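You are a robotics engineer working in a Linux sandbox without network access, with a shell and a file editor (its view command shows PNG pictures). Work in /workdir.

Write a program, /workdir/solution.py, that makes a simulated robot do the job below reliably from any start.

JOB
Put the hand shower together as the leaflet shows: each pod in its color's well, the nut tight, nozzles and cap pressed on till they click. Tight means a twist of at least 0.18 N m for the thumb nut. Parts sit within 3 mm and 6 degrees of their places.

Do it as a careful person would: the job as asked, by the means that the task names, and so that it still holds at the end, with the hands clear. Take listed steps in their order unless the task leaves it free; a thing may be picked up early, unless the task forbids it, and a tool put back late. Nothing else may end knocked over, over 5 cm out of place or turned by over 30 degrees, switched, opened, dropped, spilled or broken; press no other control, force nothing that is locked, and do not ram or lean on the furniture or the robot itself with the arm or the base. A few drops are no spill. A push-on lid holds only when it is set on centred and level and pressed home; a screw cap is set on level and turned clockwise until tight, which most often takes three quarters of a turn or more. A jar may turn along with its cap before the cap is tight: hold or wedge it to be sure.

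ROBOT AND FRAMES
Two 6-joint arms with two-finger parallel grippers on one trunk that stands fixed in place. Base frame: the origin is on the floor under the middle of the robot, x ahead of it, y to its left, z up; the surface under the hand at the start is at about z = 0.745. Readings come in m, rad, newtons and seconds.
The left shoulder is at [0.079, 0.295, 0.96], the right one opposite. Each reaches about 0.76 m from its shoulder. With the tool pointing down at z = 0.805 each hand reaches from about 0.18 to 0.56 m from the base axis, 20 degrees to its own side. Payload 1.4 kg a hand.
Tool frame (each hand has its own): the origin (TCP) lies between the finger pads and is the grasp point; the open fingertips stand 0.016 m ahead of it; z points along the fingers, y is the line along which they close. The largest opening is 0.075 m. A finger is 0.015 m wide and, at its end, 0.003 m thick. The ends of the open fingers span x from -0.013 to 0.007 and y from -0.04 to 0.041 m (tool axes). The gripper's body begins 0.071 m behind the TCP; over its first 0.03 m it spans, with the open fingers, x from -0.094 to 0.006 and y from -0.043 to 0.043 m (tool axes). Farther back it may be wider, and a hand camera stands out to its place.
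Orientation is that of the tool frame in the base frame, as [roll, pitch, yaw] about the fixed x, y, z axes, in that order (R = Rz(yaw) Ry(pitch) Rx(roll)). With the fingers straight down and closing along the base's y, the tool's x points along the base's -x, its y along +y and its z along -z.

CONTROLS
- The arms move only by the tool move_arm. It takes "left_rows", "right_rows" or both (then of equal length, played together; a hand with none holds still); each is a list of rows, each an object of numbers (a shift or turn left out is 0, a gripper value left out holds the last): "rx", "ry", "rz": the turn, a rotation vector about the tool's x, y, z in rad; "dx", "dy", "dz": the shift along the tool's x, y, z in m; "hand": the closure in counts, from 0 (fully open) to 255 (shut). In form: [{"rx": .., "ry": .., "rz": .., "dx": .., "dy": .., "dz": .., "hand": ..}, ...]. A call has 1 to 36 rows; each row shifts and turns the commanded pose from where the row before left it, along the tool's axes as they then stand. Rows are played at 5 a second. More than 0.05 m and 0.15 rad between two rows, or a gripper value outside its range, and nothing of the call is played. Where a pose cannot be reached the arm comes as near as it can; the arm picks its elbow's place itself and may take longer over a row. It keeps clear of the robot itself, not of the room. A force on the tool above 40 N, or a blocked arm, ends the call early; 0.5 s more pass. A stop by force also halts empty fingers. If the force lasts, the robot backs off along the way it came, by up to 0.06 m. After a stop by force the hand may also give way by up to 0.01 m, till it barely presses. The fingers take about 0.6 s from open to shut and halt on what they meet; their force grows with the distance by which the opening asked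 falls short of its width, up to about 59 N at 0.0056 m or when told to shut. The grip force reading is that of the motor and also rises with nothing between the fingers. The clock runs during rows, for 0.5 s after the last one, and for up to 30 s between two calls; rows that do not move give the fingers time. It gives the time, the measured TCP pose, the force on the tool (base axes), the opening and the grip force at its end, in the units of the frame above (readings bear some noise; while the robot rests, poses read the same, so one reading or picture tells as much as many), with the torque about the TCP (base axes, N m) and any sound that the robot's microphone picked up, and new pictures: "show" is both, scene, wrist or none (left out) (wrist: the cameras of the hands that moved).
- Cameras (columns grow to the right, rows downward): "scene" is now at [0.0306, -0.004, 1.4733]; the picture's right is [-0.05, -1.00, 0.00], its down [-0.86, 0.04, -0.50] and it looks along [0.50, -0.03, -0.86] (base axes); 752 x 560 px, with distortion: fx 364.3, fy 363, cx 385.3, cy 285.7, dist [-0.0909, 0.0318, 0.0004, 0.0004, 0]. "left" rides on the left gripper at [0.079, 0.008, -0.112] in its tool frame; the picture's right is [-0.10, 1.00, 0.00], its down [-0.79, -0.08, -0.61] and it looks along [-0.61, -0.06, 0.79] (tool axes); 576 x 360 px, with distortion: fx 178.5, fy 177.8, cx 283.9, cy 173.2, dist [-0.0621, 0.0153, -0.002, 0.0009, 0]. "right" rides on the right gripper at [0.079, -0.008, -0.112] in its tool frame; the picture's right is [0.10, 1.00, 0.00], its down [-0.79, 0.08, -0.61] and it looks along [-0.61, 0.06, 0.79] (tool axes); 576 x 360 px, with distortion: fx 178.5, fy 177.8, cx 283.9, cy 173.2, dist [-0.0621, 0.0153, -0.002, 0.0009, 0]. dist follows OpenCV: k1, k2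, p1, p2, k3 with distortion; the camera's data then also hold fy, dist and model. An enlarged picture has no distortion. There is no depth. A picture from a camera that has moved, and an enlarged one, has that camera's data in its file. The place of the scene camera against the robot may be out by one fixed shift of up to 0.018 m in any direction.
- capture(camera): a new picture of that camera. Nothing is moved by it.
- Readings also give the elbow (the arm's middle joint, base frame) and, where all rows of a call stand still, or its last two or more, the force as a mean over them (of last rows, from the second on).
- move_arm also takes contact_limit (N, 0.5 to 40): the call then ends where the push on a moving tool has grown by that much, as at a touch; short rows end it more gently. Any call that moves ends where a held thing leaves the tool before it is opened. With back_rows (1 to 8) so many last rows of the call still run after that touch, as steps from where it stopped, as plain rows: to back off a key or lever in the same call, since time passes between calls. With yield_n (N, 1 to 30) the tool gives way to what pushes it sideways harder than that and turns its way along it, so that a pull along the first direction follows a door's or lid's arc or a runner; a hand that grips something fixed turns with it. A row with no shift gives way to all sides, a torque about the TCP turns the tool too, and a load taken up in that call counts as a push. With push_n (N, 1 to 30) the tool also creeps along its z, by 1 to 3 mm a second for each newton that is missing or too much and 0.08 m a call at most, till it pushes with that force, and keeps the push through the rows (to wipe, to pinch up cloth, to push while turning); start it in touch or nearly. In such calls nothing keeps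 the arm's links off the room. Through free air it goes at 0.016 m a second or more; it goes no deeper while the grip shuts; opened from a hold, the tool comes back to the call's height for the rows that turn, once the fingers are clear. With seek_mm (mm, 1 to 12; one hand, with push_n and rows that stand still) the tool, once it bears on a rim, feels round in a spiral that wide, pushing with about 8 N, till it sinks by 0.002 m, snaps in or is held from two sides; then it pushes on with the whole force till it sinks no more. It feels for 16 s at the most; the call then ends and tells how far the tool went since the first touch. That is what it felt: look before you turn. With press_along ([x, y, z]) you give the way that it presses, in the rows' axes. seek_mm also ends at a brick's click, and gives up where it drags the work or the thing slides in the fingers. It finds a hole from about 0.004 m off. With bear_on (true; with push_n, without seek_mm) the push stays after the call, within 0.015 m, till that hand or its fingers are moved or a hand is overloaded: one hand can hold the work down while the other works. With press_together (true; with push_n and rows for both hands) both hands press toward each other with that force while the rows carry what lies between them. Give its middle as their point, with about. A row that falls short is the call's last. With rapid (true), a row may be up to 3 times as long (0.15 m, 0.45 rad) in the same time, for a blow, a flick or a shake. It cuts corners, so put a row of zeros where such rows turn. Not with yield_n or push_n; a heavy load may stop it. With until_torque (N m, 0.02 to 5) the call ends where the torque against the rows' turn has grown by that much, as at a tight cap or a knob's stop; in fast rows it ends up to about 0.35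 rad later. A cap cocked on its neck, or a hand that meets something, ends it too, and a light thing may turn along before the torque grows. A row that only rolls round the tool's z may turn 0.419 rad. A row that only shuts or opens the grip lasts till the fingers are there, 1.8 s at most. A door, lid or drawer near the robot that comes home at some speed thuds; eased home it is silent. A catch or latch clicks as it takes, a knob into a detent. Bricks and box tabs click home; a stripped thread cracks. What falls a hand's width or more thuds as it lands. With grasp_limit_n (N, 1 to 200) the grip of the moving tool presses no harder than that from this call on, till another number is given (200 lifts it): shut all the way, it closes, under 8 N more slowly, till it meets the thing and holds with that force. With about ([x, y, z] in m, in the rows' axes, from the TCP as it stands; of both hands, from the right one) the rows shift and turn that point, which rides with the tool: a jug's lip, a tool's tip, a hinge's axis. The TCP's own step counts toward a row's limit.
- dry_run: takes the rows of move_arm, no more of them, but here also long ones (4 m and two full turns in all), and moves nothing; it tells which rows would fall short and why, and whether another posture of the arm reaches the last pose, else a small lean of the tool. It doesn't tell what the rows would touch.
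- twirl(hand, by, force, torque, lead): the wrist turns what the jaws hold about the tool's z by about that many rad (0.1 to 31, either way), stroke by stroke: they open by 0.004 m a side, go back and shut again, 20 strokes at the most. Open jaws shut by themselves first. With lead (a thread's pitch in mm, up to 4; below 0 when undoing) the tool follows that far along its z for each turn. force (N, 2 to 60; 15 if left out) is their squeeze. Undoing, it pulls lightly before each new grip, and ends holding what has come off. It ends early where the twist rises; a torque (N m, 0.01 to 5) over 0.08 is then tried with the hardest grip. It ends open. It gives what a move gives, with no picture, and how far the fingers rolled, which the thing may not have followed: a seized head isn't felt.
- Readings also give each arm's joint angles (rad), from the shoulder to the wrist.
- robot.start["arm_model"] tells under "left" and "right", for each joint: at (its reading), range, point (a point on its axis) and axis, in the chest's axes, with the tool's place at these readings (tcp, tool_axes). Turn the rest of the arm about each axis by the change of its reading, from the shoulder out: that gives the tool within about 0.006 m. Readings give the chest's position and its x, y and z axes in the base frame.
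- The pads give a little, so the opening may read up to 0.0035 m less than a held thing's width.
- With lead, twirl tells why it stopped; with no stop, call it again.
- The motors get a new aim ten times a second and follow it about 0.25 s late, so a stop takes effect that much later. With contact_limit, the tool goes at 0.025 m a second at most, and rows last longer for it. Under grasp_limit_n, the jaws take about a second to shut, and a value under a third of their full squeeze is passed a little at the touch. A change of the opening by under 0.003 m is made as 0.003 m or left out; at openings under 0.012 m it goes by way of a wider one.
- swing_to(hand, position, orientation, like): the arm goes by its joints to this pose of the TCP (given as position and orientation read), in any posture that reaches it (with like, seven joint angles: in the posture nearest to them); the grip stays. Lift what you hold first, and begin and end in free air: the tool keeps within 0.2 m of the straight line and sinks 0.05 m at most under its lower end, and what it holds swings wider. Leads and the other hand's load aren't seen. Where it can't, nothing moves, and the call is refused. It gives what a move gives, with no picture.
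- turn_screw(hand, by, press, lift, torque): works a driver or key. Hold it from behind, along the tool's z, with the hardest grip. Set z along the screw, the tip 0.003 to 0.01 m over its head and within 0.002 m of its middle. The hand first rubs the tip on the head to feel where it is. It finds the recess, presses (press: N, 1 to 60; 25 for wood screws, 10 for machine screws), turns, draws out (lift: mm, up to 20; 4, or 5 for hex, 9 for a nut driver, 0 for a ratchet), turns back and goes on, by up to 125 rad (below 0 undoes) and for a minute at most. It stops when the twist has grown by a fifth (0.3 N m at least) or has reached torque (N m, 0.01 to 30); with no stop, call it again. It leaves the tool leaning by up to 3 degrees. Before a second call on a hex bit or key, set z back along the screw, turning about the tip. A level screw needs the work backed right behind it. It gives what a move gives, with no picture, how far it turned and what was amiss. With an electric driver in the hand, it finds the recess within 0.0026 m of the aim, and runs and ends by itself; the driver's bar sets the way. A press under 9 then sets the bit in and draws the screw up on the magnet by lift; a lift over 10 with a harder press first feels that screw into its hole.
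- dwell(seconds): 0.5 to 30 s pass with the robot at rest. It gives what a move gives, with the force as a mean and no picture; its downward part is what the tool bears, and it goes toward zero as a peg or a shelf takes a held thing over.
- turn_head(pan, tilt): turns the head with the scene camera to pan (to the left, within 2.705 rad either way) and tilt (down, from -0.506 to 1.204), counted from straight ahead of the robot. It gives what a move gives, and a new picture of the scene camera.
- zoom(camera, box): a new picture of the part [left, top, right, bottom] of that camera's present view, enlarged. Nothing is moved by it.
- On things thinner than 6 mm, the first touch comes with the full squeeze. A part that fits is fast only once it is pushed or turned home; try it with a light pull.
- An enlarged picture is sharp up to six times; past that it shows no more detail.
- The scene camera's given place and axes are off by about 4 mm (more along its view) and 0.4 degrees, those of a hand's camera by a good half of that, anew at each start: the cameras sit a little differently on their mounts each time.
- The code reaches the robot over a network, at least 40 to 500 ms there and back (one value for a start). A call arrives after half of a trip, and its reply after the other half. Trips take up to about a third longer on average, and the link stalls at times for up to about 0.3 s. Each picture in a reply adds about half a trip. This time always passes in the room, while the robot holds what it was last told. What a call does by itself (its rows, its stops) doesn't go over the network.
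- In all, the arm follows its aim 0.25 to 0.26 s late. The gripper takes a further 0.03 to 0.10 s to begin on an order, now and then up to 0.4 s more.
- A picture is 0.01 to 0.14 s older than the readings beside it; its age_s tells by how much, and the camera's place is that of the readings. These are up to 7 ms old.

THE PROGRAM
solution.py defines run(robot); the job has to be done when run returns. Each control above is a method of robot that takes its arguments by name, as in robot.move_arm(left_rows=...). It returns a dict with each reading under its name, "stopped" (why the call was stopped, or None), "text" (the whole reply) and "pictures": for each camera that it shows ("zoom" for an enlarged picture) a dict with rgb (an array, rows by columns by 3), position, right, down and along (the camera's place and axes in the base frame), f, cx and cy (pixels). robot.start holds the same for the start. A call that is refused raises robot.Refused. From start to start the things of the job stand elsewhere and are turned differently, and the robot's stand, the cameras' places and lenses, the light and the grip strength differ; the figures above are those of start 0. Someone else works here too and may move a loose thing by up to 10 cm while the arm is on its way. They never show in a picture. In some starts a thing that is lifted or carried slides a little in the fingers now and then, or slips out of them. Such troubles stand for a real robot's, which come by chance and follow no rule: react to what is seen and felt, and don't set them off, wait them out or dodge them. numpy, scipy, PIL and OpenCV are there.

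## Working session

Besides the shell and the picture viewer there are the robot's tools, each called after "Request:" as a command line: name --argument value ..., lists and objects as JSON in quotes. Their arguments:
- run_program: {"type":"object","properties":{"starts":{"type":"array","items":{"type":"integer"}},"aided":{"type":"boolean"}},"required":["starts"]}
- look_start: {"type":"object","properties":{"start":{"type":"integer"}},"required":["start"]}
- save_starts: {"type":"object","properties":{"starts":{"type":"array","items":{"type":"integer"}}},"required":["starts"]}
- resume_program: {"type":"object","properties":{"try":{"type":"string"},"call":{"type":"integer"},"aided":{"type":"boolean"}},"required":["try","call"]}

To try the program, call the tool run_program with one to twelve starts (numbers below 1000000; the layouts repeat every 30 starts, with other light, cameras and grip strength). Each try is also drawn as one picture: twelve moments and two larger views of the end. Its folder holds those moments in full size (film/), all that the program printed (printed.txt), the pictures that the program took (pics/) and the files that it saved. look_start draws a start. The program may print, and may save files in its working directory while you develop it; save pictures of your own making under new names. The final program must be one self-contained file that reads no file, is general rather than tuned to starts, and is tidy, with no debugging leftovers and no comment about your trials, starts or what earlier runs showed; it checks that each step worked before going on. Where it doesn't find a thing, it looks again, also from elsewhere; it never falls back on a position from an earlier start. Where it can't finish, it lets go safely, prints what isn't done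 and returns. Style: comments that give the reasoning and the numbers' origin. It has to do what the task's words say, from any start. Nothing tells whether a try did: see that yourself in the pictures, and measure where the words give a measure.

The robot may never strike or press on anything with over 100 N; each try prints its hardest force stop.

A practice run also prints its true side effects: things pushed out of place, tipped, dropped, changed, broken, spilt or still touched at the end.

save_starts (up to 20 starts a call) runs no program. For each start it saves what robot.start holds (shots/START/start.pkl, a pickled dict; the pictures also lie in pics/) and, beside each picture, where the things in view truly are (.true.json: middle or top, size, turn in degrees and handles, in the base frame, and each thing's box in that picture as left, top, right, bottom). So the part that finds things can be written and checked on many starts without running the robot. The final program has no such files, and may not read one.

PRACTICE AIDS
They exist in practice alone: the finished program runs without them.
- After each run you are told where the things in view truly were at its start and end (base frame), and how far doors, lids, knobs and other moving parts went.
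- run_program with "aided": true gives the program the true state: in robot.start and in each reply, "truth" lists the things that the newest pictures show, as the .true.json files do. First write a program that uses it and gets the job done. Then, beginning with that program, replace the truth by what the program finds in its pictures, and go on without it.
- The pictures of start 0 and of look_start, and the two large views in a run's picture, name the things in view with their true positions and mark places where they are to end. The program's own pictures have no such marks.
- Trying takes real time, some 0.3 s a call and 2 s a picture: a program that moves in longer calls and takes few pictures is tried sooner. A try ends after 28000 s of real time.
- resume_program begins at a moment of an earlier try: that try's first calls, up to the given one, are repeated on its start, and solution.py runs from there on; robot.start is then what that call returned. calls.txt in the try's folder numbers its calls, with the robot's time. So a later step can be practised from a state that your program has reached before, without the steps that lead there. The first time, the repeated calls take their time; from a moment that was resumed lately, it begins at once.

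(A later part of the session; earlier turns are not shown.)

```bash
cd /workdir && for n in 9 0 2 26 13 21 6 10 17; do echo "=== $n"; grep -h "seek \|TRUTH\|PRINT Trouble\|TEXT" runs/044_start$n/log.txt | grep -v CHECKP | cut -c1-170 | sed "s/('hand shower body', [^)]*), //" | uniq -f2 | head -16; done
```

```text
=== 9
 77   164  PRINT Trouble: practice drop of the white pod, 0 mm off.
115   236    seek 0.3945115123324489 [391.1 -18.3 767.5] 107.28267168857992
115   236    TRUTH [('white filter pod', [0.391, -0.02, 0.768])]
120   264  PRINT Trouble: the white pod is not where it was.
158   339    seek 0.3910185506138269 [390.7 -17.1 769.2] 106.98728307845879
158   339    TRUTH [('white filter pod', [0.391, -0.02, 0.768])]
179   407  PRINT Trouble: the white pod is not where it was.
197   454    seek 0.3294169883525948 [363.6 -87.9 754.1] 94.54840663579182
197   454    TRUTH [('white filter pod', [0.441, -0.109, 0.759])]
197   454  PRINT Trouble: there is no way to move the white pod.
215   527    seek 0.3100127279271241 [387.4 -18.6 784.6] 61.05376009015092
215   527    TRUTH [('white filter pod', [0.441, -0.109, 0.759])]
215   527  PRINT Trouble: there is no way to move the white pod.
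233   593    seek 0.3249271229866207 [334.2 -23.0 770.8] 145.37539685044473
233   593    TRUTH [('white filter pod', [0.441, -0.109, 0.759])]
233   593  PRINT Trouble: there is no way to move the white pod.
=== 0
 61   137  PRINT Trouble: practice drop of the white pod, 14 mm off.
105   240  PRINT Trouble: the white pod is not where it was.
124   287    seek 0.3539648814835623 [423.3  23.2 741.9] 167.87502868551138
124   287    TRUTH [('white filter pod', [0.453, 0.119, 0.759])]
124   287  PRINT Trouble: there is no way to move the white pod.
142   361    seek 0.3041805969776322 [356.1  19.6 750.8] 149.3456244660803
142   361    TRUTH [('white filter pod', [0.453, 0.119, 0.759])]
142   361  PRINT Trouble: there is no way to move the white pod.
160   434    seek 0.3183540352263602 [422.0  24.2 762.6] 12.540455252722671
160   434    TRUTH [('white filter pod', [0.453, 0.119, 0.759])]
170   470  PRINT Trouble: the white pod is not in the fingers.
189   517    seek 0.3416746810595109 [423.3  25.6 760.9] 13.325230592510554
189   517    TRUTH [('white filter pod', [0.453, 0.119, 0.759])]
194   542  PRINT Trouble: the white pod is not where it was.
213   590    seek 0.3447856618218918 [364.9  24.9 772.6] 146.51214294541313
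213   590    TRUTH [('white filter pod', [0.453, 0.119, 0.759])]
=== 2
 80   144  PRINT Trouble: practice drop of the black pod, 20 mm off.
 90   152  PRINT Trouble: there is no way to move the black pod.
=== 26
 63   127  PRINT Trouble: practice drop of the spacer ring, 2 mm off.
101   192    seek 0.38747177921225473 [358.1  -1.5 773.7] 0.08909438861019255
101   192    TRUTH [('spacer ring', [0.355, 0.001, 0.771])]
118   244  PRINT Trouble: practice drop of the spreader plate, 1 mm off.
156   312    seek 0.47273589743913225 [356.3  -0.6 762.0] 0.7002574182241296
156   312    TRUTH [('spreader plate', [0.355, 0.001, 0.767])]
215   425  PRINT Trouble: practice drop of the rotor, 3 mm off.
253   491    seek 0.5373964287988646 [356.3   1.0 764.8] 0.572547014791884
253   491    TRUTH [('rotor', [0.354, 0.002, 0.768])]
253   491  PRINT Trouble: there is no way to move the rotor.
291   569    seek 0.5389845229928351 [354.9  -1.4 766.9] 0.06647195207168399
291   569    TRUTH [('rotor', [0.354, 0.002, 0.768])]
291   569  PRINT Trouble: there is no way to move the rotor.
329   648    seek 0.5387198252372571 [355.0  -2.3 766.8] 0.23693982265596578
329   648    TRUTH [('rotor', [0.354, 0.002, 0.768])]
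329   648  PRINT Trouble: there is no way to move the rotor.
=== 13
 83   176  PRINT Trouble: practice drop of the spacer ring, 12 mm off.
120   242    seek 0.4827302488175418 [361.9 -73.9 777.2] 7.9211369233749105
120   242    TRUTH [('spacer ring', [0.352, -0.069, 0.775])]
173   356  PRINT Trouble: practice drop of the spreader plate, 14 mm off.
211   428    seek 0.3276377879687959 [360.2 -70.4 795.6] 3.149926707356457
211   428    TRUTH [('spreader plate', [0.429, -0.032, 0.773])]
222   462       TEXT move_arm ['stopped in row 6 (right hand): the held thing left the tool; the commanded pose is now the measured one'] ['truth']
223   463  PRINT Trouble: stopped in row 6 (right hand): the held thing left the tool; the commanded pose is now the measured one.
273   566  PRINT Trouble: practice drop of the rotor, 22 mm off.
311   634    seek 0.2032982518415924 [360.1 -45.0 781.7] 25.569425324164207
311   634    TRUTH [('rotor', [0.345, -0.036, 0.785])]
360   722  PRINT Trouble: the rotor is not to be seen.
=== 21
128   265  PRINT Trouble: practice drop of the face plate, 12 mm off.
166   340    seek 0.25557294824542476 [337.9  -3.4 786.5] 24.579994552262754
166   340    TRUTH [('face plate', [0.33, -0.013, 0.793])]
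212   436  PRINT Trouble: the face plate is not to be seen.
250   531    seek 0.36341445331277084 [344.4  -3.1 785.3] 33.824494372346784
250   531    TRUTH [('face plate', [0.33, -0.013, 0.793])]
352   784  PRINT Trouble: practice drop of the thumb nut, 12 mm off.
=== 6
141   286   TEXT move_arm ['heard: thud'] ['truth']
141   286  PRINT Trouble: practice drop of the nozzle, 0 mm off.
142   287   TEXT move_arm ['heard: thud'] ['truth']
179   346    seek 0.23263871997935295 [374.7 -46.6 790.6] 143.14546527751483
179   346    TRUTH [('spray nozzle', [0.506, -0.259, 0.754]), ('spray nozzle', [-0.361, -1.263, 0.016]), ('spray nozzle', [0
199   410     TEXT move_arm ['heard: snap'] ['truth']
217   444  PRINT Trouble: practice drop of the nozzle, 8 mm off.
255   506    seek 0.44710895690237984 [328.7 -72.4 806.4] 49.54627203277951
255   506    TRUTH [('spray nozzle', [0.363, -0.044, 0.802]), ('spray nozzle', [-0.361, -1.263, 0.016]), ('spray nozzle', [0
255   506  PRINT Trouble: there is no way to move the nozzle.
292   592    seek 0.46064630180280963 [328.9 -73.1 806.1] 48.77540453152986
292   592    TRUTH [('spray nozzle', [0.363, -0.044, 0.802]), ('spray nozzle', [-0.361, -1.263, 0.016]), ('spray nozzle', [0
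292   592  PRINT Trouble: there is no way to move the nozzle.
329   679    seek 0.35980937892186104 [329.5 -74.7 805.9] 48.502038085783525
329   679    TRUTH [('spray nozzle', [0.363, -0.044, 0.802]), ('spray nozzle', [-0.361, -1.263, 0.016]), ('spray nozzle', [0
329   679  PRINT Trouble: there is no way to move the nozzle.
=== 10
110   200  PRINT Trouble: practice drop of the nozzle, 20 mm off.
148   252    seek 0.5652060602189901 [307.7 -67.4 809.9] 0.7089505092353734
148   252    TRUTH [('spray nozzle', [0.39, 0.051, 0.754]), ('spray nozzle', [0.319, -0.068, 0.808]), ('spray nozzle', [0.62,
171   304     TEXT move_arm ['stopped in row 7 (right hand): the held thing left the tool; the commanded pose is now the measured one'] ['truth']
172   305  PRINT Trouble: stopped in row 7 (right hand): the held thing left the tool; the commanded pose is now the measured one.
206   369     TEXT move_arm ['heard: snap'] ['truth']
230   408  PRINT Trouble: practice drop of the nozzle, 5 mm off.
268   462    seek 0.5358944992516967 [ 264.3 -111.7  806.3] 41.57642523572929
268   462    TRUTH [('spray nozzle', [0.273, -0.108, 0.805]), ('spray nozzle', [0.299, -0.066, 0.802]), ('spray nozzle', [0.6
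272   489       TEXT move_arm ["right hand out of reach, approached as far as the arm can: row 6 (row 6: the arm would meet the robot's body; short by 0.008 m and 0.017 r
273   489  PRINT Trouble: the right arm fell short.
312   550    seek 0.5254720163943152 [ 264.0 -113.2  806.2] 41.65671348589704
312   550    TRUTH [('spray nozzle', [0.273, -0.108, 0.805]), ('spray nozzle', [0.299, -0.066, 0.802]), ('spray nozzle', [0.6
316   576       TEXT move_arm ["right hand out of reach, approached as far as the arm can: row 6 (row 6: the arm would meet the robot's body; short by 0.007 m and 0.017 r
317   577  PRINT Trouble: the right arm fell short.
356   639    seek 0.5337301090709552 [ 264.0 -114.5  806.3] 41.78581870632119
=== 17
 64   132  PRINT Trouble: practice drop of the spacer ring, 30 mm off.
103   204    seek 0.44000889090769524 [301.8  68.8 776.0] 25.51212901210502
103   204    TRUTH [('spacer ring', [0.292, 0.061, 0.775])]
109   240       TEXT move_arm ["right hand out of reach, approached as far as the arm can: row 7 (row 7: the arm would meet the robot's body; short by 0.006 m and 0.0 rad
110   240  PRINT Trouble: the right arm fell short.
149   318    seek 0.3770918952906389 [303.7  67.8 775.9] 22.618028128040606
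149   318    TRUTH [('spacer ring', [0.292, 0.061, 0.775])]
153   355        TEXT move_arm ["right hand out of reach, approached as far as the arm can: row 6 (row 6: the arm would meet the robot's body; short by 0.014 m and 0.052 
154   356  PRINT Trouble: the right arm fell short.
194   437    seek 0.379663831785 [297.5  74.2 775.8] 22.970854423659315
194   437    TRUTH [('spacer ring', [0.292, 0.061, 0.775])]
254   587  PRINT Trouble: practice drop of the rotor, 0 mm off.
293   667    seek 0.30349250838827163 [330.6  48.2 767.1] 0.5982006161576203
293   667    TRUTH [('rotor', [0.319, 0.04, 0.765])]
339   764  PRINT Trouble: the rotor is not in the fingers.
344   776  PRINT Trouble: something is under the rotor.
```

```bash
cd /workdir && ls && wc -l parts/*.py && md5sum old/solution_c15.py solution.py && diff -r old/parts_c15 parts | wc -l
```

```text
build.py
dev
geo.py
kin.py
mont.py
old
parts
pics
py
runs
shots
solution.py
src
start0
v
   108 parts/10_base.py
   325 parts/20_shapes.py
   221 parts/30_vision.py
   198 parts/35_overview.py
   190 parts/40_arm.py
   296 parts/50_hand.py
    37 parts/60_table.py
   203 parts/70_plan.py
   276 parts/80_job.py
   426 parts/90_steps.py
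  2280 total
cfec0c59940c92d2046f214686bc700e  old/solution_c15.py
da13a46a9c6c5c355bb5f59637b033dc  solution.py
285
```

```bash
cd /workdir && diff -ru old/parts_c15 parts
```

```text
diff -ru old/parts_c15/20_shapes.py parts/20_shapes.py
--- old/parts_c15/20_shapes.py	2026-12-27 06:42:23.812932683 +0000
+++ parts/20_shapes.py	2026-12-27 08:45:21.091066838 +0000
@@ -168,6 +168,18 @@
         lowest = (self.shape.tubes[:, 4:] * np.cos(tilt) - self.shape.tubes[:, 3:4] * np.sin(tilt)).min()
         return frame((-axes[0] @ self.waist, 0, -lowest * MM), axes)
 
+    def may_look(self, seen, slack=0.0):
+        """Whether it may have this colour, given over that of the table."""
+        if self.colour is CHROME:
+            return True
+        due = np.array(self.colour)
+        vivid = norm(due / due.mean() - 1)
+        # Glare pales a colour by up to a half. Brightness varies more; it only tells black from
+        # white, and on a table that is bright itself, white is hardly brighter.
+        shade = 0.8 - seen.mean() if due.mean() < 1 else seen.mean() - 0.97
+        return (norm(seen / seen.mean() - due / due.mean()) < 0.15 + 0.5 * vivid + slack / 3
+                and (vivid > 0.1 or shade > -slack))
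+
 
 # Colours as the head's camera sees them; the seats follow from stacking the parts' sizes.
 WHITE, BLACK, CHROME = (1.45,) * 3, (0.42,) * 3, ()     # chrome mirrors whatever is about
@@ -198,10 +210,24 @@
         self.tilt = tilt         # degrees from upright, toward its yaw
         self.shape = shape or kind.shape
         self.doubt = 5 * MM      # of its place
+        self.perch = None        # its pose over that place, if it has fallen into or onto the body
+
+    @classmethod
+    def astray(cls, kind, pose):
+        """A part that does not rest on the table alone, and so may have any pose."""
+        part = cls(kind, apply(pose, kind.waist)[:2], bearing(pose[:2, 2]), lean(pose) / DEG)
+        part.perch = inverse(standing(part.xy, part.yaw)) @ pose
+        return part
+
+    @property
+    def leans(self):
+        """Whether it is astray, but upright enough to be gripped as a standing part is."""
+        return self.perch is not None and self.tilt < 45
 
     def corrected(self, x):
         """Its pose if it is off by x[:2] and turned by x[2]."""
-        return standing(self.xy + x[:2], self.yaw + x[2]) @ self.kind.resting(self.tilt * DEG)
+        rest = self.kind.resting(self.tilt * DEG) if self.perch is None else self.perch
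+        return standing(self.xy + x[:2], self.yaw + x[2]) @ rest
 
     @property
     def pose(self):
diff -ru old/parts_c15/30_vision.py parts/30_vision.py
--- old/parts_c15/30_vision.py	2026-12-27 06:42:23.812953683 +0000
+++ parts/30_vision.py	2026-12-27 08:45:21.092077679 +0000
@@ -61,6 +61,16 @@
         return cv2.remap(image, pixels[..., 0], pixels[..., 1], cv2.INTER_LINEAR,
                          borderMode=cv2.BORDER_REPLICATE)
 
+    def erase(self, mask):
+        """Forget the edges under a mask, as they are known to belong to other things."""
+        self.grain[mask > 0] = self.slopes[0][mask > 0] = self.slopes[1][mask > 0] = 0
+
+    def drawn(self, shape, pose):
+        """A mask along the edges of a shape at a pose in the camera's frame."""
+        points, directions = shape.edges(inverse(pose)[:3, 3])
+        ends = self.project(apply(pose, points[:, None] + directions[:, None] * [[-MM], [MM]]))
+        return cv2.polylines(np.zeros(self.size[::-1], np.uint8), ends.round().astype(np.int32), False, 1, 4)
+
     def circles(self, pose, radii, height):
         """Pixels on level circles (mm) round a pose given in the camera's frame."""
         points = [(*radius * ray(angle), height) for radius in radii for angle in ROUND]
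@@ -70,6 +80,14 @@
         """The typical colour at some pixels."""
         return np.median(self.sample(self.rgb, pixels)[:, 0], axis=0) + 5
 
+    def has_colour(self, kind, pose):
+        """Whether what is seen at a pose (camera frame) has a kind's colour against its surroundings."""
+        outline = self.project(apply(pose, kind.shape.skin()))
+        inside, beside = (self.tint(outline.mean(0) + (outline - outline.mean(0)) * scale)
+                          for scale in (0.7, 1.7))
+        # In the hand's shadow white is down to 0.77 of the table's brightness; black stays near 0.45.
+        return kind.may_look(inside / beside, slack=0.33)
+
     def busyness(self, pose, height, inner, outer):
         """The share of the spokes on a small part's end (mm) that cross a sharp edge."""
         spokes = np.array([[(*radius * ray(angle), height) for radius in np.arange(inner, outer, 0.2)]
diff -ru old/parts_c15/35_overview.py parts/35_overview.py
--- old/parts_c15/35_overview.py	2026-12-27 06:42:23.813027953 +0000
+++ parts/35_overview.py	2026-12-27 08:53:23.698524808 +0000
@@ -1,3 +1,41 @@
+def seek(kind, body, views):
+    """Search views of the body for a part that has fallen into or onto it: its pose, or None.
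+
+    Each view is a picture and the base frame's pose in that camera's frame. From one side alone a
+    round end would pass for the whole part, so every guess has to hold in all of them.
+    """
+    # A fit finds its way from some 7 mm off at the rim. Only small parts tumble in so short a fall.
+    step = min(7 / kind.radius, 30 * DEG)
+    turns = [turn(tilt * np.r_[ray(yaw), 0]) for tilt in np.arange(0, np.pi if kind.rests else 0.6, step)
+             for yaw in np.linspace(0, 2 * np.pi, max(1, round(2 * np.pi * np.sin(tilt) / step)), False)]
+    places, aside = [UP * kind.seat * MM + kind.waist], 18 * MM
+    if kind.rests:
+        places += [np.r_[36 * ray(angle), body.shape.rim()[1] + 8] * MM for angle in ROUND[::4]]
+        aside = 7 * MM
+
+    def follow(waist, views, aside):
+        """Fit the part in one view after the other, from a pose that has its origin in the waist."""
+        cov, qualities, coloured = np.diag([aside, aside, 10 * MM, *[step / 2] * 3]) ** 2, [], not kind.rests
+        for picture, base in views:
+            match = picture.fit(kind.shape, lambda x: base @ nudged(waist, x) @ frame(-kind.waist), cov,
+                                starts=1)
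+            # The views are known to about a millimetre and a degree against each other.
+            waist, cov = nudged(waist, match.x), match.cov + np.diag([1 * MM] * 3 + [1 * DEG] * 3) ** 2
+            qualities.append(match.quality)
+            coloured = coloured or picture.has_colour(kind, match.pose)
+        return coloured * np.mean(qualities), waist
+
+    found = []
+    for first in (views, views[::-1]):
+        guesses = [follow(body.pose @ frame(place, axes), first[:1], aside)
+                   for place in places for axes in turns]
+        guesses.sort(key=lambda guess: -guess[0])
+        found += [follow(waist, first * 2, 2 * MM) for _, waist in guesses[:len(guesses) // 6 + 1]]
+    quality, waist = max(found, key=lambda guess: guess[0])
+    say('seek', quality, waist[:3, 3] * 1e3, lean(waist) / DEG)  # DEV
+    return waist @ frame(-kind.waist) if quality > 0.3 else None
+
+
 # ---------------------------------------------------------------- finding things on the table
 
 def disc(radius):
@@ -74,18 +112,8 @@
         pose, (radius, height) = inverse(self.pose) @ standing(part.xy), part.kind.shape.rim()
         beside = self.circles(pose, radius + np.array([14, 20, 26]), height / 2)
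         bare = self.sample(self.bare, beside)[:, 0] > 0
-        if bare.mean() < 0.15:
-            return False
-        if part.kind.colour is CHROME:
-            return True
-        table = self.tint(beside[bare])
-        seen = self.tint(self.circles(pose, (radius / 2, radius - 3, radius - 1.5), height)) / table
-        due = np.array(part.kind.colour)
-        vivid = norm(due / due.mean() - 1)
-        # Glare pales a colour by up to a half. Brightness varies more; it only tells black from
-        # white, and on a table that is bright itself, white is hardly brighter.
-        return (norm(seen / seen.mean() - due / due.mean()) < 0.15 + 0.5 * vivid
-                and (vivid > 0.1 or (seen.mean() < 0.8 if due.mean() < 1 else seen.mean() > 0.97)))
+        top = self.circles(pose, (radius / 2, radius - 3, radius - 1.5), height)
+        return bare.mean() >= 0.15 and part.kind.may_look(self.tint(top) / self.tint(beside[bare]))
 
     def rate(self, part, doubt):
         """Fit a part: corrects its place, and gives the share of its edges that are found."""
@@ -132,7 +160,9 @@
         # as upright at once, since its outline is much the same when it has fallen over.
         accept([claim for claim in claims if not claim[1].kind.rests], 0.36)
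         accept(claims, 0.55)
-        # What is still missing may have fallen over.
+        # What is still missing may have fallen over; its edges are not those of a part that is found.
+        for part in found:
+            self.erase(self.drawn(part.shape, inverse(self.pose) @ part.pose))
         accept([(self.rate(stance, 3 * MM) - 0.08 * sum(norm(part.xy - xy) < 0.02 for xy in vacant), stance)
                 for part in candidates if is_new(part) for stance in part.stances()], 0.36)
         return found
diff -ru old/parts_c15/50_hand.py parts/50_hand.py
--- old/parts_c15/50_hand.py	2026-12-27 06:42:23.812981753 +0000
+++ parts/50_hand.py	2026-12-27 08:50:32.858340476 +0000
@@ -221,10 +221,10 @@
         hops = np.outer((-10, -5, 5, 10), np.eye(9)[2]) * DEG if part.kind.symmetry else ()
         return picture.fit(part.shape, pose_of, cov, *screens, hops=hops)
 
-    def measure(self, picture, part):
+    def measure(self, picture, part, by_colour=False, scenery=None):
         """Correct a part's place and this hand's errors from a picture; tells if it was found."""
-        match = self.match(picture, part, self.screens(picture, with_held=True))
-        if match.quality < self.FOUND:
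+        match = self.match(picture, part, self.screens(picture, with_held=True, scenery=scenery))
+        if match.quality < self.FOUND or by_colour and not picture.has_colour(part.kind, match.pose):
             return False
         part.xy, part.yaw, part.doubt = part.xy + match.x[:2], part.yaw + match.x[2], 1.5 * MM
         self.error, self.doubt = self.error + match.x[3:], match.cov[3:, 3:]
@@ -250,6 +250,18 @@
         part.tilt, part.yaw = tilt, yaw if tilt % 180 else part.yaw
         return bool(news)
 
+    def view(self, body):
+        """A picture in which only the edges of what is no part of the body count, and its base frame."""
+        self.open(self.WIDEST)
+        body.doubt = 5 * MM
+        picture = self.look(around(body.pose, SHOWER, 30 * MM))
+        # What lies on the body may hide too much of it; then the readings alone have to do.
+        self.measure(picture, body)
+        base = inverse(self.true @ self.mount)
+        picture.erase(self.screens(picture, with_held=False)[1])
+        picture.erase(picture.drawn(body.shape, base @ body.pose))
+        return picture, base
+
     def feel(self, picture, doubt, scenery=None):
         """Fit the held part: corrects how it sits in the fingers. Tells if it was found."""
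         screens = self.screens(picture, with_held=False, scenery=scenery)
diff -ru old/parts_c15/70_plan.py parts/70_plan.py
--- old/parts_c15/70_plan.py	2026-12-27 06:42:23.813059173 +0000
+++ parts/70_plan.py	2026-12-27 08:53:23.699493069 +0000
@@ -50,6 +50,9 @@
     def grasp(self, part, yaw, tilt, side):
         """The tool's pose round a part; the fingers lean by `tilt` toward `yaw` from the part's."""
         kind = part.kind
+        if part.leans:
+            level = shifted(self.grasp(Part(kind, (0, 0), part.yaw), yaw, tilt, side), -UP * TABLE)
+            return frame(part.pose[:3, 3], turn(part.tilt * DEG * np.r_[ray(part.yaw + np.pi / 2), 0])) @ level
         axes = turn(UP * (part.yaw + yaw)) @ turn((0, -tilt, 0)) @ DOWN
         # A leaning finger's far edge stands nearly upright, so its tip has to pass the part's axis.
         tip = np.r_[part.xy + 5 * MM * np.sin(tilt) * ray(part.yaw + yaw), TABLE + kind.tip * MM]
@@ -70,9 +73,9 @@
         if kind is SHOWER:
             # With the pads along the handle its weight cannot swivel the post between them.
             yaws = np.array([-90, 90]) * DEG
-        if part.tilt:
+        if part.tilt and not part.leans:
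             # The hand stands a part up by swinging from one lean to the opposite one.
-            yaws, tilts = (0, np.pi) if part.tilt < 180 else yaws, np.r_[tilts, -24 * DEG, -36 * DEG]
+            yaws, tilts = (0, np.pi) if part.tilt < 160 else yaws, np.r_[tilts, -24 * DEG, -36 * DEG]
         ways = list(itertools.product(yaws, tilts, (1, -1) if kind.offset else (1,)))
         poses = np.array([self.grasp(part, *way) for way in ways])
         skin = Fingers(kind.width * MM + 2 * self.GAPE).skin(hand.mount)
diff -ru old/parts_c15/80_job.py parts/80_job.py
--- old/parts_c15/80_job.py	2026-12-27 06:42:23.813011983 +0000
+++ parts/80_job.py	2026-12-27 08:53:23.702789184 +0000
@@ -14,6 +14,8 @@
         self.todo = list(ORDER)
         self.seats = []
         self.well_colours = None
+        self.handled = set()             # the kinds that have been in the fingers
+        self.missing = []                # those of them that have since gone from the table
 
     def travel(self, hand, goal):
         """Take a hand to a true pose, over everything, once the other one is out of the way."""
@@ -45,7 +47,7 @@
                         **options)
 
     def survey(self):
-        """Look the table over for all parts; the body and the one that is next have to be found."""
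+        """Look the table over for the body and all parts, and note which have gone missing."""
         table, most = self.table, 0
         self.park()
         # At this tilt the head sees all that the arms reach; a pan shifts its viewpoint a little.
@@ -54,37 +56,45 @@
             view = self.overview('scene', lens)
             found = view.find(self.todo, assembled(self.seats), table.vacant)
             bodies = [part for part in found if part.kind is SHOWER]
-            if bodies and len(found) > most:
-                most, table.body = len(found), bodies[0]
-                table.loose = [part for part in found if part is not table.body]
-                table.bare, (table.inland, table.others) = view.bare, view.ground(found)
-                if not self.seats:
+            # A part that has fallen on the body can hide it; a hand's camera will tell if it is there.
+            count = len(found) if bodies else 0.5 * bool(self.handled)
+            if count > most:
+                most, table.body = count, bodies[0] if bodies else table.body
+                table.loose = [part for part in found if norm(part.xy - table.body.xy) > 55 * MM]
+                table.bare, (table.inland, table.others) = view.bare, view.ground([table.body, *table.loose])
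+                if not self.handled:
                     self.well_colours = view.well_colours(table.body)
             if most > len(self.todo):
-                return
+                break
         if not most:
             raise Trouble('the body is not to be seen')
-        if any(part.kind is self.todo[0] for part in table.loose):
-            return
-        # The hands' cameras see behind the things that hide a part from the head.
+        present = [part.kind for part in table.loose if all(norm(part.xy - xy) > 0.02 for xy in table.vacant)]
+        self.missing = [kind for kind in self.handled if present.count(kind) < self.todo.count(kind)]
+
+    def scout(self, kind):
+        """Find a part with the hands' cameras, which see behind the things that hide it from the head."""
+        table = self.table
         for hand, aside in itertools.product(self.hands, (0.06, 0.3)):
             self.travel(hand, frame((0.36, np.sign(hand.hub[1]) * aside, TABLE + 0.2), DOWN))
             lens = Lens(self.robot.capture(camera=hand.side)['pictures'][hand.side])
             view = self.overview(hand.side, lens, correction=hand.true @ hand.mount @ inverse(lens.pose),
                                  bare=table.bare)
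             for part in view.find(self.todo, table.body.shape, table.vacant):
-                if part.kind is self.todo[0] and norm(part.xy - table.body.xy) > 0.06:
+                if part.kind is kind and norm(part.xy - table.body.xy) > 0.06:
                     part.doubt = 12 * MM
-                    return table.loose.append(part)
-        raise Trouble(f'the {self.todo[0].name} is not to be seen')
+                    table.loose.append(part)
+                    return part
+        raise Trouble(f'the {kind.name} is not to be seen')
 
     def sight(self, hand, part, doubt, any_way_up=False):
         """Measure a part on the table with a hand's camera; gives the picture."""
         part.doubt = max(part.doubt, doubt)
         margin = 3 * np.sqrt(part.doubt ** 2 + hand.doubt[0, 0]) + 8 * MM
         picture = hand.look(around(part.pose, part.kind, margin))
-        news = any_way_up and part.kind.rests and hand.recognise(picture, part)
-        if not hand.measure(picture, part):
+        # Small parts on the table may lie any way up, and some differ in their colour alone.
+        unsure = any_way_up and part.kind.rests and part.perch is None
+        news = unsure and hand.recognise(picture, part)
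+        if not hand.measure(picture, part, unsure, None if part.perch is None else self.table.body):
             self.table.vacant.append(part.xy)
             raise Trouble(f'the {part.kind.name} is not where it was')
         if news:
@@ -132,7 +142,8 @@
         hand.shut()
         hand.held, hand.grip = part, inverse(hand.true) @ part.pose
         hand.grip[1, 3] = -way[2] * kind.offset * MM
-        hand.lift(45 * MM)
+        self.handled.add(kind)
+        hand.lift(45 * MM if part.perch is None else (ROD_TOP + 5) * MM)
         self.check_hold(hand)
 
     def over(self, hand, target):
@@ -161,7 +172,7 @@
         height = hand.carried[2, 3] - TABLE - part.kind.resting(target.tilt * DEG)[2, 3]
         if height > 8 * MM and hand.force[2] > 8:
             raise Trouble(f'something is under the {part.kind.name}')
-        part.xy = apply(hand.carried, part.kind.waist)[:2]
+        part.xy, part.perch = apply(hand.carried, part.kind.waist)[:2], None
         part.tilt = min((0, *part.kind.rests), key=lambda rest: abs(rest - target.tilt))
         part.yaw = bearing(hand.carried[:2, 2 if part.tilt % 180 else 0])
         self.let_go(hand)
@@ -204,7 +215,7 @@
         """Draw a part that no grip reaches nearer, with the shut fingers hooked over it."""
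         planner, length = self.planner, 75 * MM
         for hand in sorted(self.hands, key=lambda hand: norm(part.xy - hand.hub)):
-            way = planner.dragging(hand, part, length)
+            way = part.perch is None and planner.dragging(hand, part, length)
             if way:
                 break
         else:
@@ -257,7 +268,7 @@
                 hand.lift(0.105 - low)
             if hand.held:
                 yaws = np.array([part.yaw]) if part.kind is SHOWER else ROUND
-                spots = [part.xy] + [target.xy for target in self.free_spots(part, [hand])]
+                spots = [part.xy] * (part.perch is None) + [target.xy for target in self.free_spots(part, [hand])]
                 for tilt, spot in itertools.product((0, *part.kind.rests), spots):
                     target = Target(spot, yaws, tilt)
                     if np.isfinite(self.planner.setting(hand, part, hand.grip, target, 0.1)[0]):
diff -ru old/parts_c15/90_steps.py parts/90_steps.py
--- old/parts_c15/90_steps.py	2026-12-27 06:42:23.813042253 +0000
+++ parts/90_steps.py	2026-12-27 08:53:23.705021947 +0000
@@ -125,9 +125,7 @@
     def fetch(self, kind):
         """Take a part in such a way that it can be fitted; gives the hand and the seat."""
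         parts = sorted((part for part in self.table.loose if part.kind is kind),
-                       key=lambda part: norm(part.xy - self.table.body.xy))
-        if not parts:
-            raise Trouble(f'the {kind.name} has not been seen')
+                       key=lambda part: norm(part.xy - self.table.body.xy)) or [self.scout(kind)]
         seats = self.free_seats(kind)
         fitter = min(self.hands,
                      key=lambda hand: min(norm(self.target(seat).xy - hand.hub) for seat in seats))
@@ -259,9 +257,51 @@
             body.shape = assembled(self.seats)
         return np.inf if offset is None else offset[0]
 
+    def record(self, part, seat):
+        """Note that the next part is in its seat."""
+        self.seats.append(seat)
+        self.todo.pop(0)
+        self.table.loose.remove(part)
+        self.table.body.shape = assembled(self.seats)
+
+    def retrieve(self, kind):
+        """Look for a missing part in and on the body, and take it back to the table.
+
+        It stays if it has fallen right into its seat; tells whether that is so.
+        """
+        table, body = self.table, self.table.body
+        hand = min(self.hands, key=lambda hand: norm(body.xy - hand.hub))
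+        views = []
+        for roll in (-80 * DEG, 80 * DEG):
+            axes = turn(UP * (bearing(body.xy - hand.hub) + roll)) @ DOWN
+            self.travel(hand, hand.raised(frame((*body.xy, TABLE), axes), 0.13))
+            views.append(hand.view(body))
+        pose = seek(kind, body, views)
+        if pose is None:
+            return False
+        part = Part.astray(kind, pose)
+        print(f'Seen: the {kind.name} has fallen on the body.')
+        # The head has taken it for something else, or for a part on the table.
+        table.others = table.others[np.linalg.norm(table.others[:, :2] - part.xy, axis=1)
+                                    > (kind.radius + 45) * MM]
+        table.loose = [other for other in table.loose
+                       if other.kind is not kind or norm(other.xy - part.xy) > 0.06] + [part]
+        # Parts with a pattern are taken out in any case, to see which way up they are or to press them.
+        if kind is self.todo[0] and not kind.pattern and part.tilt < 6:
+            seat = self.free_seats(kind)[0]
+            seat.height += self.THREAD * (kind is THUMB)
+            if norm((pose - seat.pose(body))[:3, 3]) < 6 * MM and self.rise_of(hand, seat) < 2.5 * MM:
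+                self.record(part, seat)
+                return True
+        self.ferry(part, self.hands)
+        return False
+
     def assemble(self):
         """Fit the part that is next. If it stands proud when let go, it is gripped and fitted again."""
         kind, body = self.todo[0], self.table.body
+        while self.missing:
+            if self.retrieve(self.missing.pop()):
+                return
         hand, seat = self.fetch(kind)
         part = hand.held
         seat.twist = self.over(hand, self.target(seat)) - body.yaw
@@ -281,11 +321,7 @@
                 if rise < 2.5 * MM or kind.clicks:
                     if kind.clicks:
                         print(f'The {kind.name}', 'has clicked.' if hand.clicked else 'is seen to be home.')
-                    self.seats.append(seat)
-                    self.todo.pop(0)
-                    self.table.loose.remove(part)
-                    body.shape = assembled(self.seats)
-                    return
+                    return self.record(part, seat)
                 hand.move(gripped_at)
                 hand.shut()
                 hand.held = part
```

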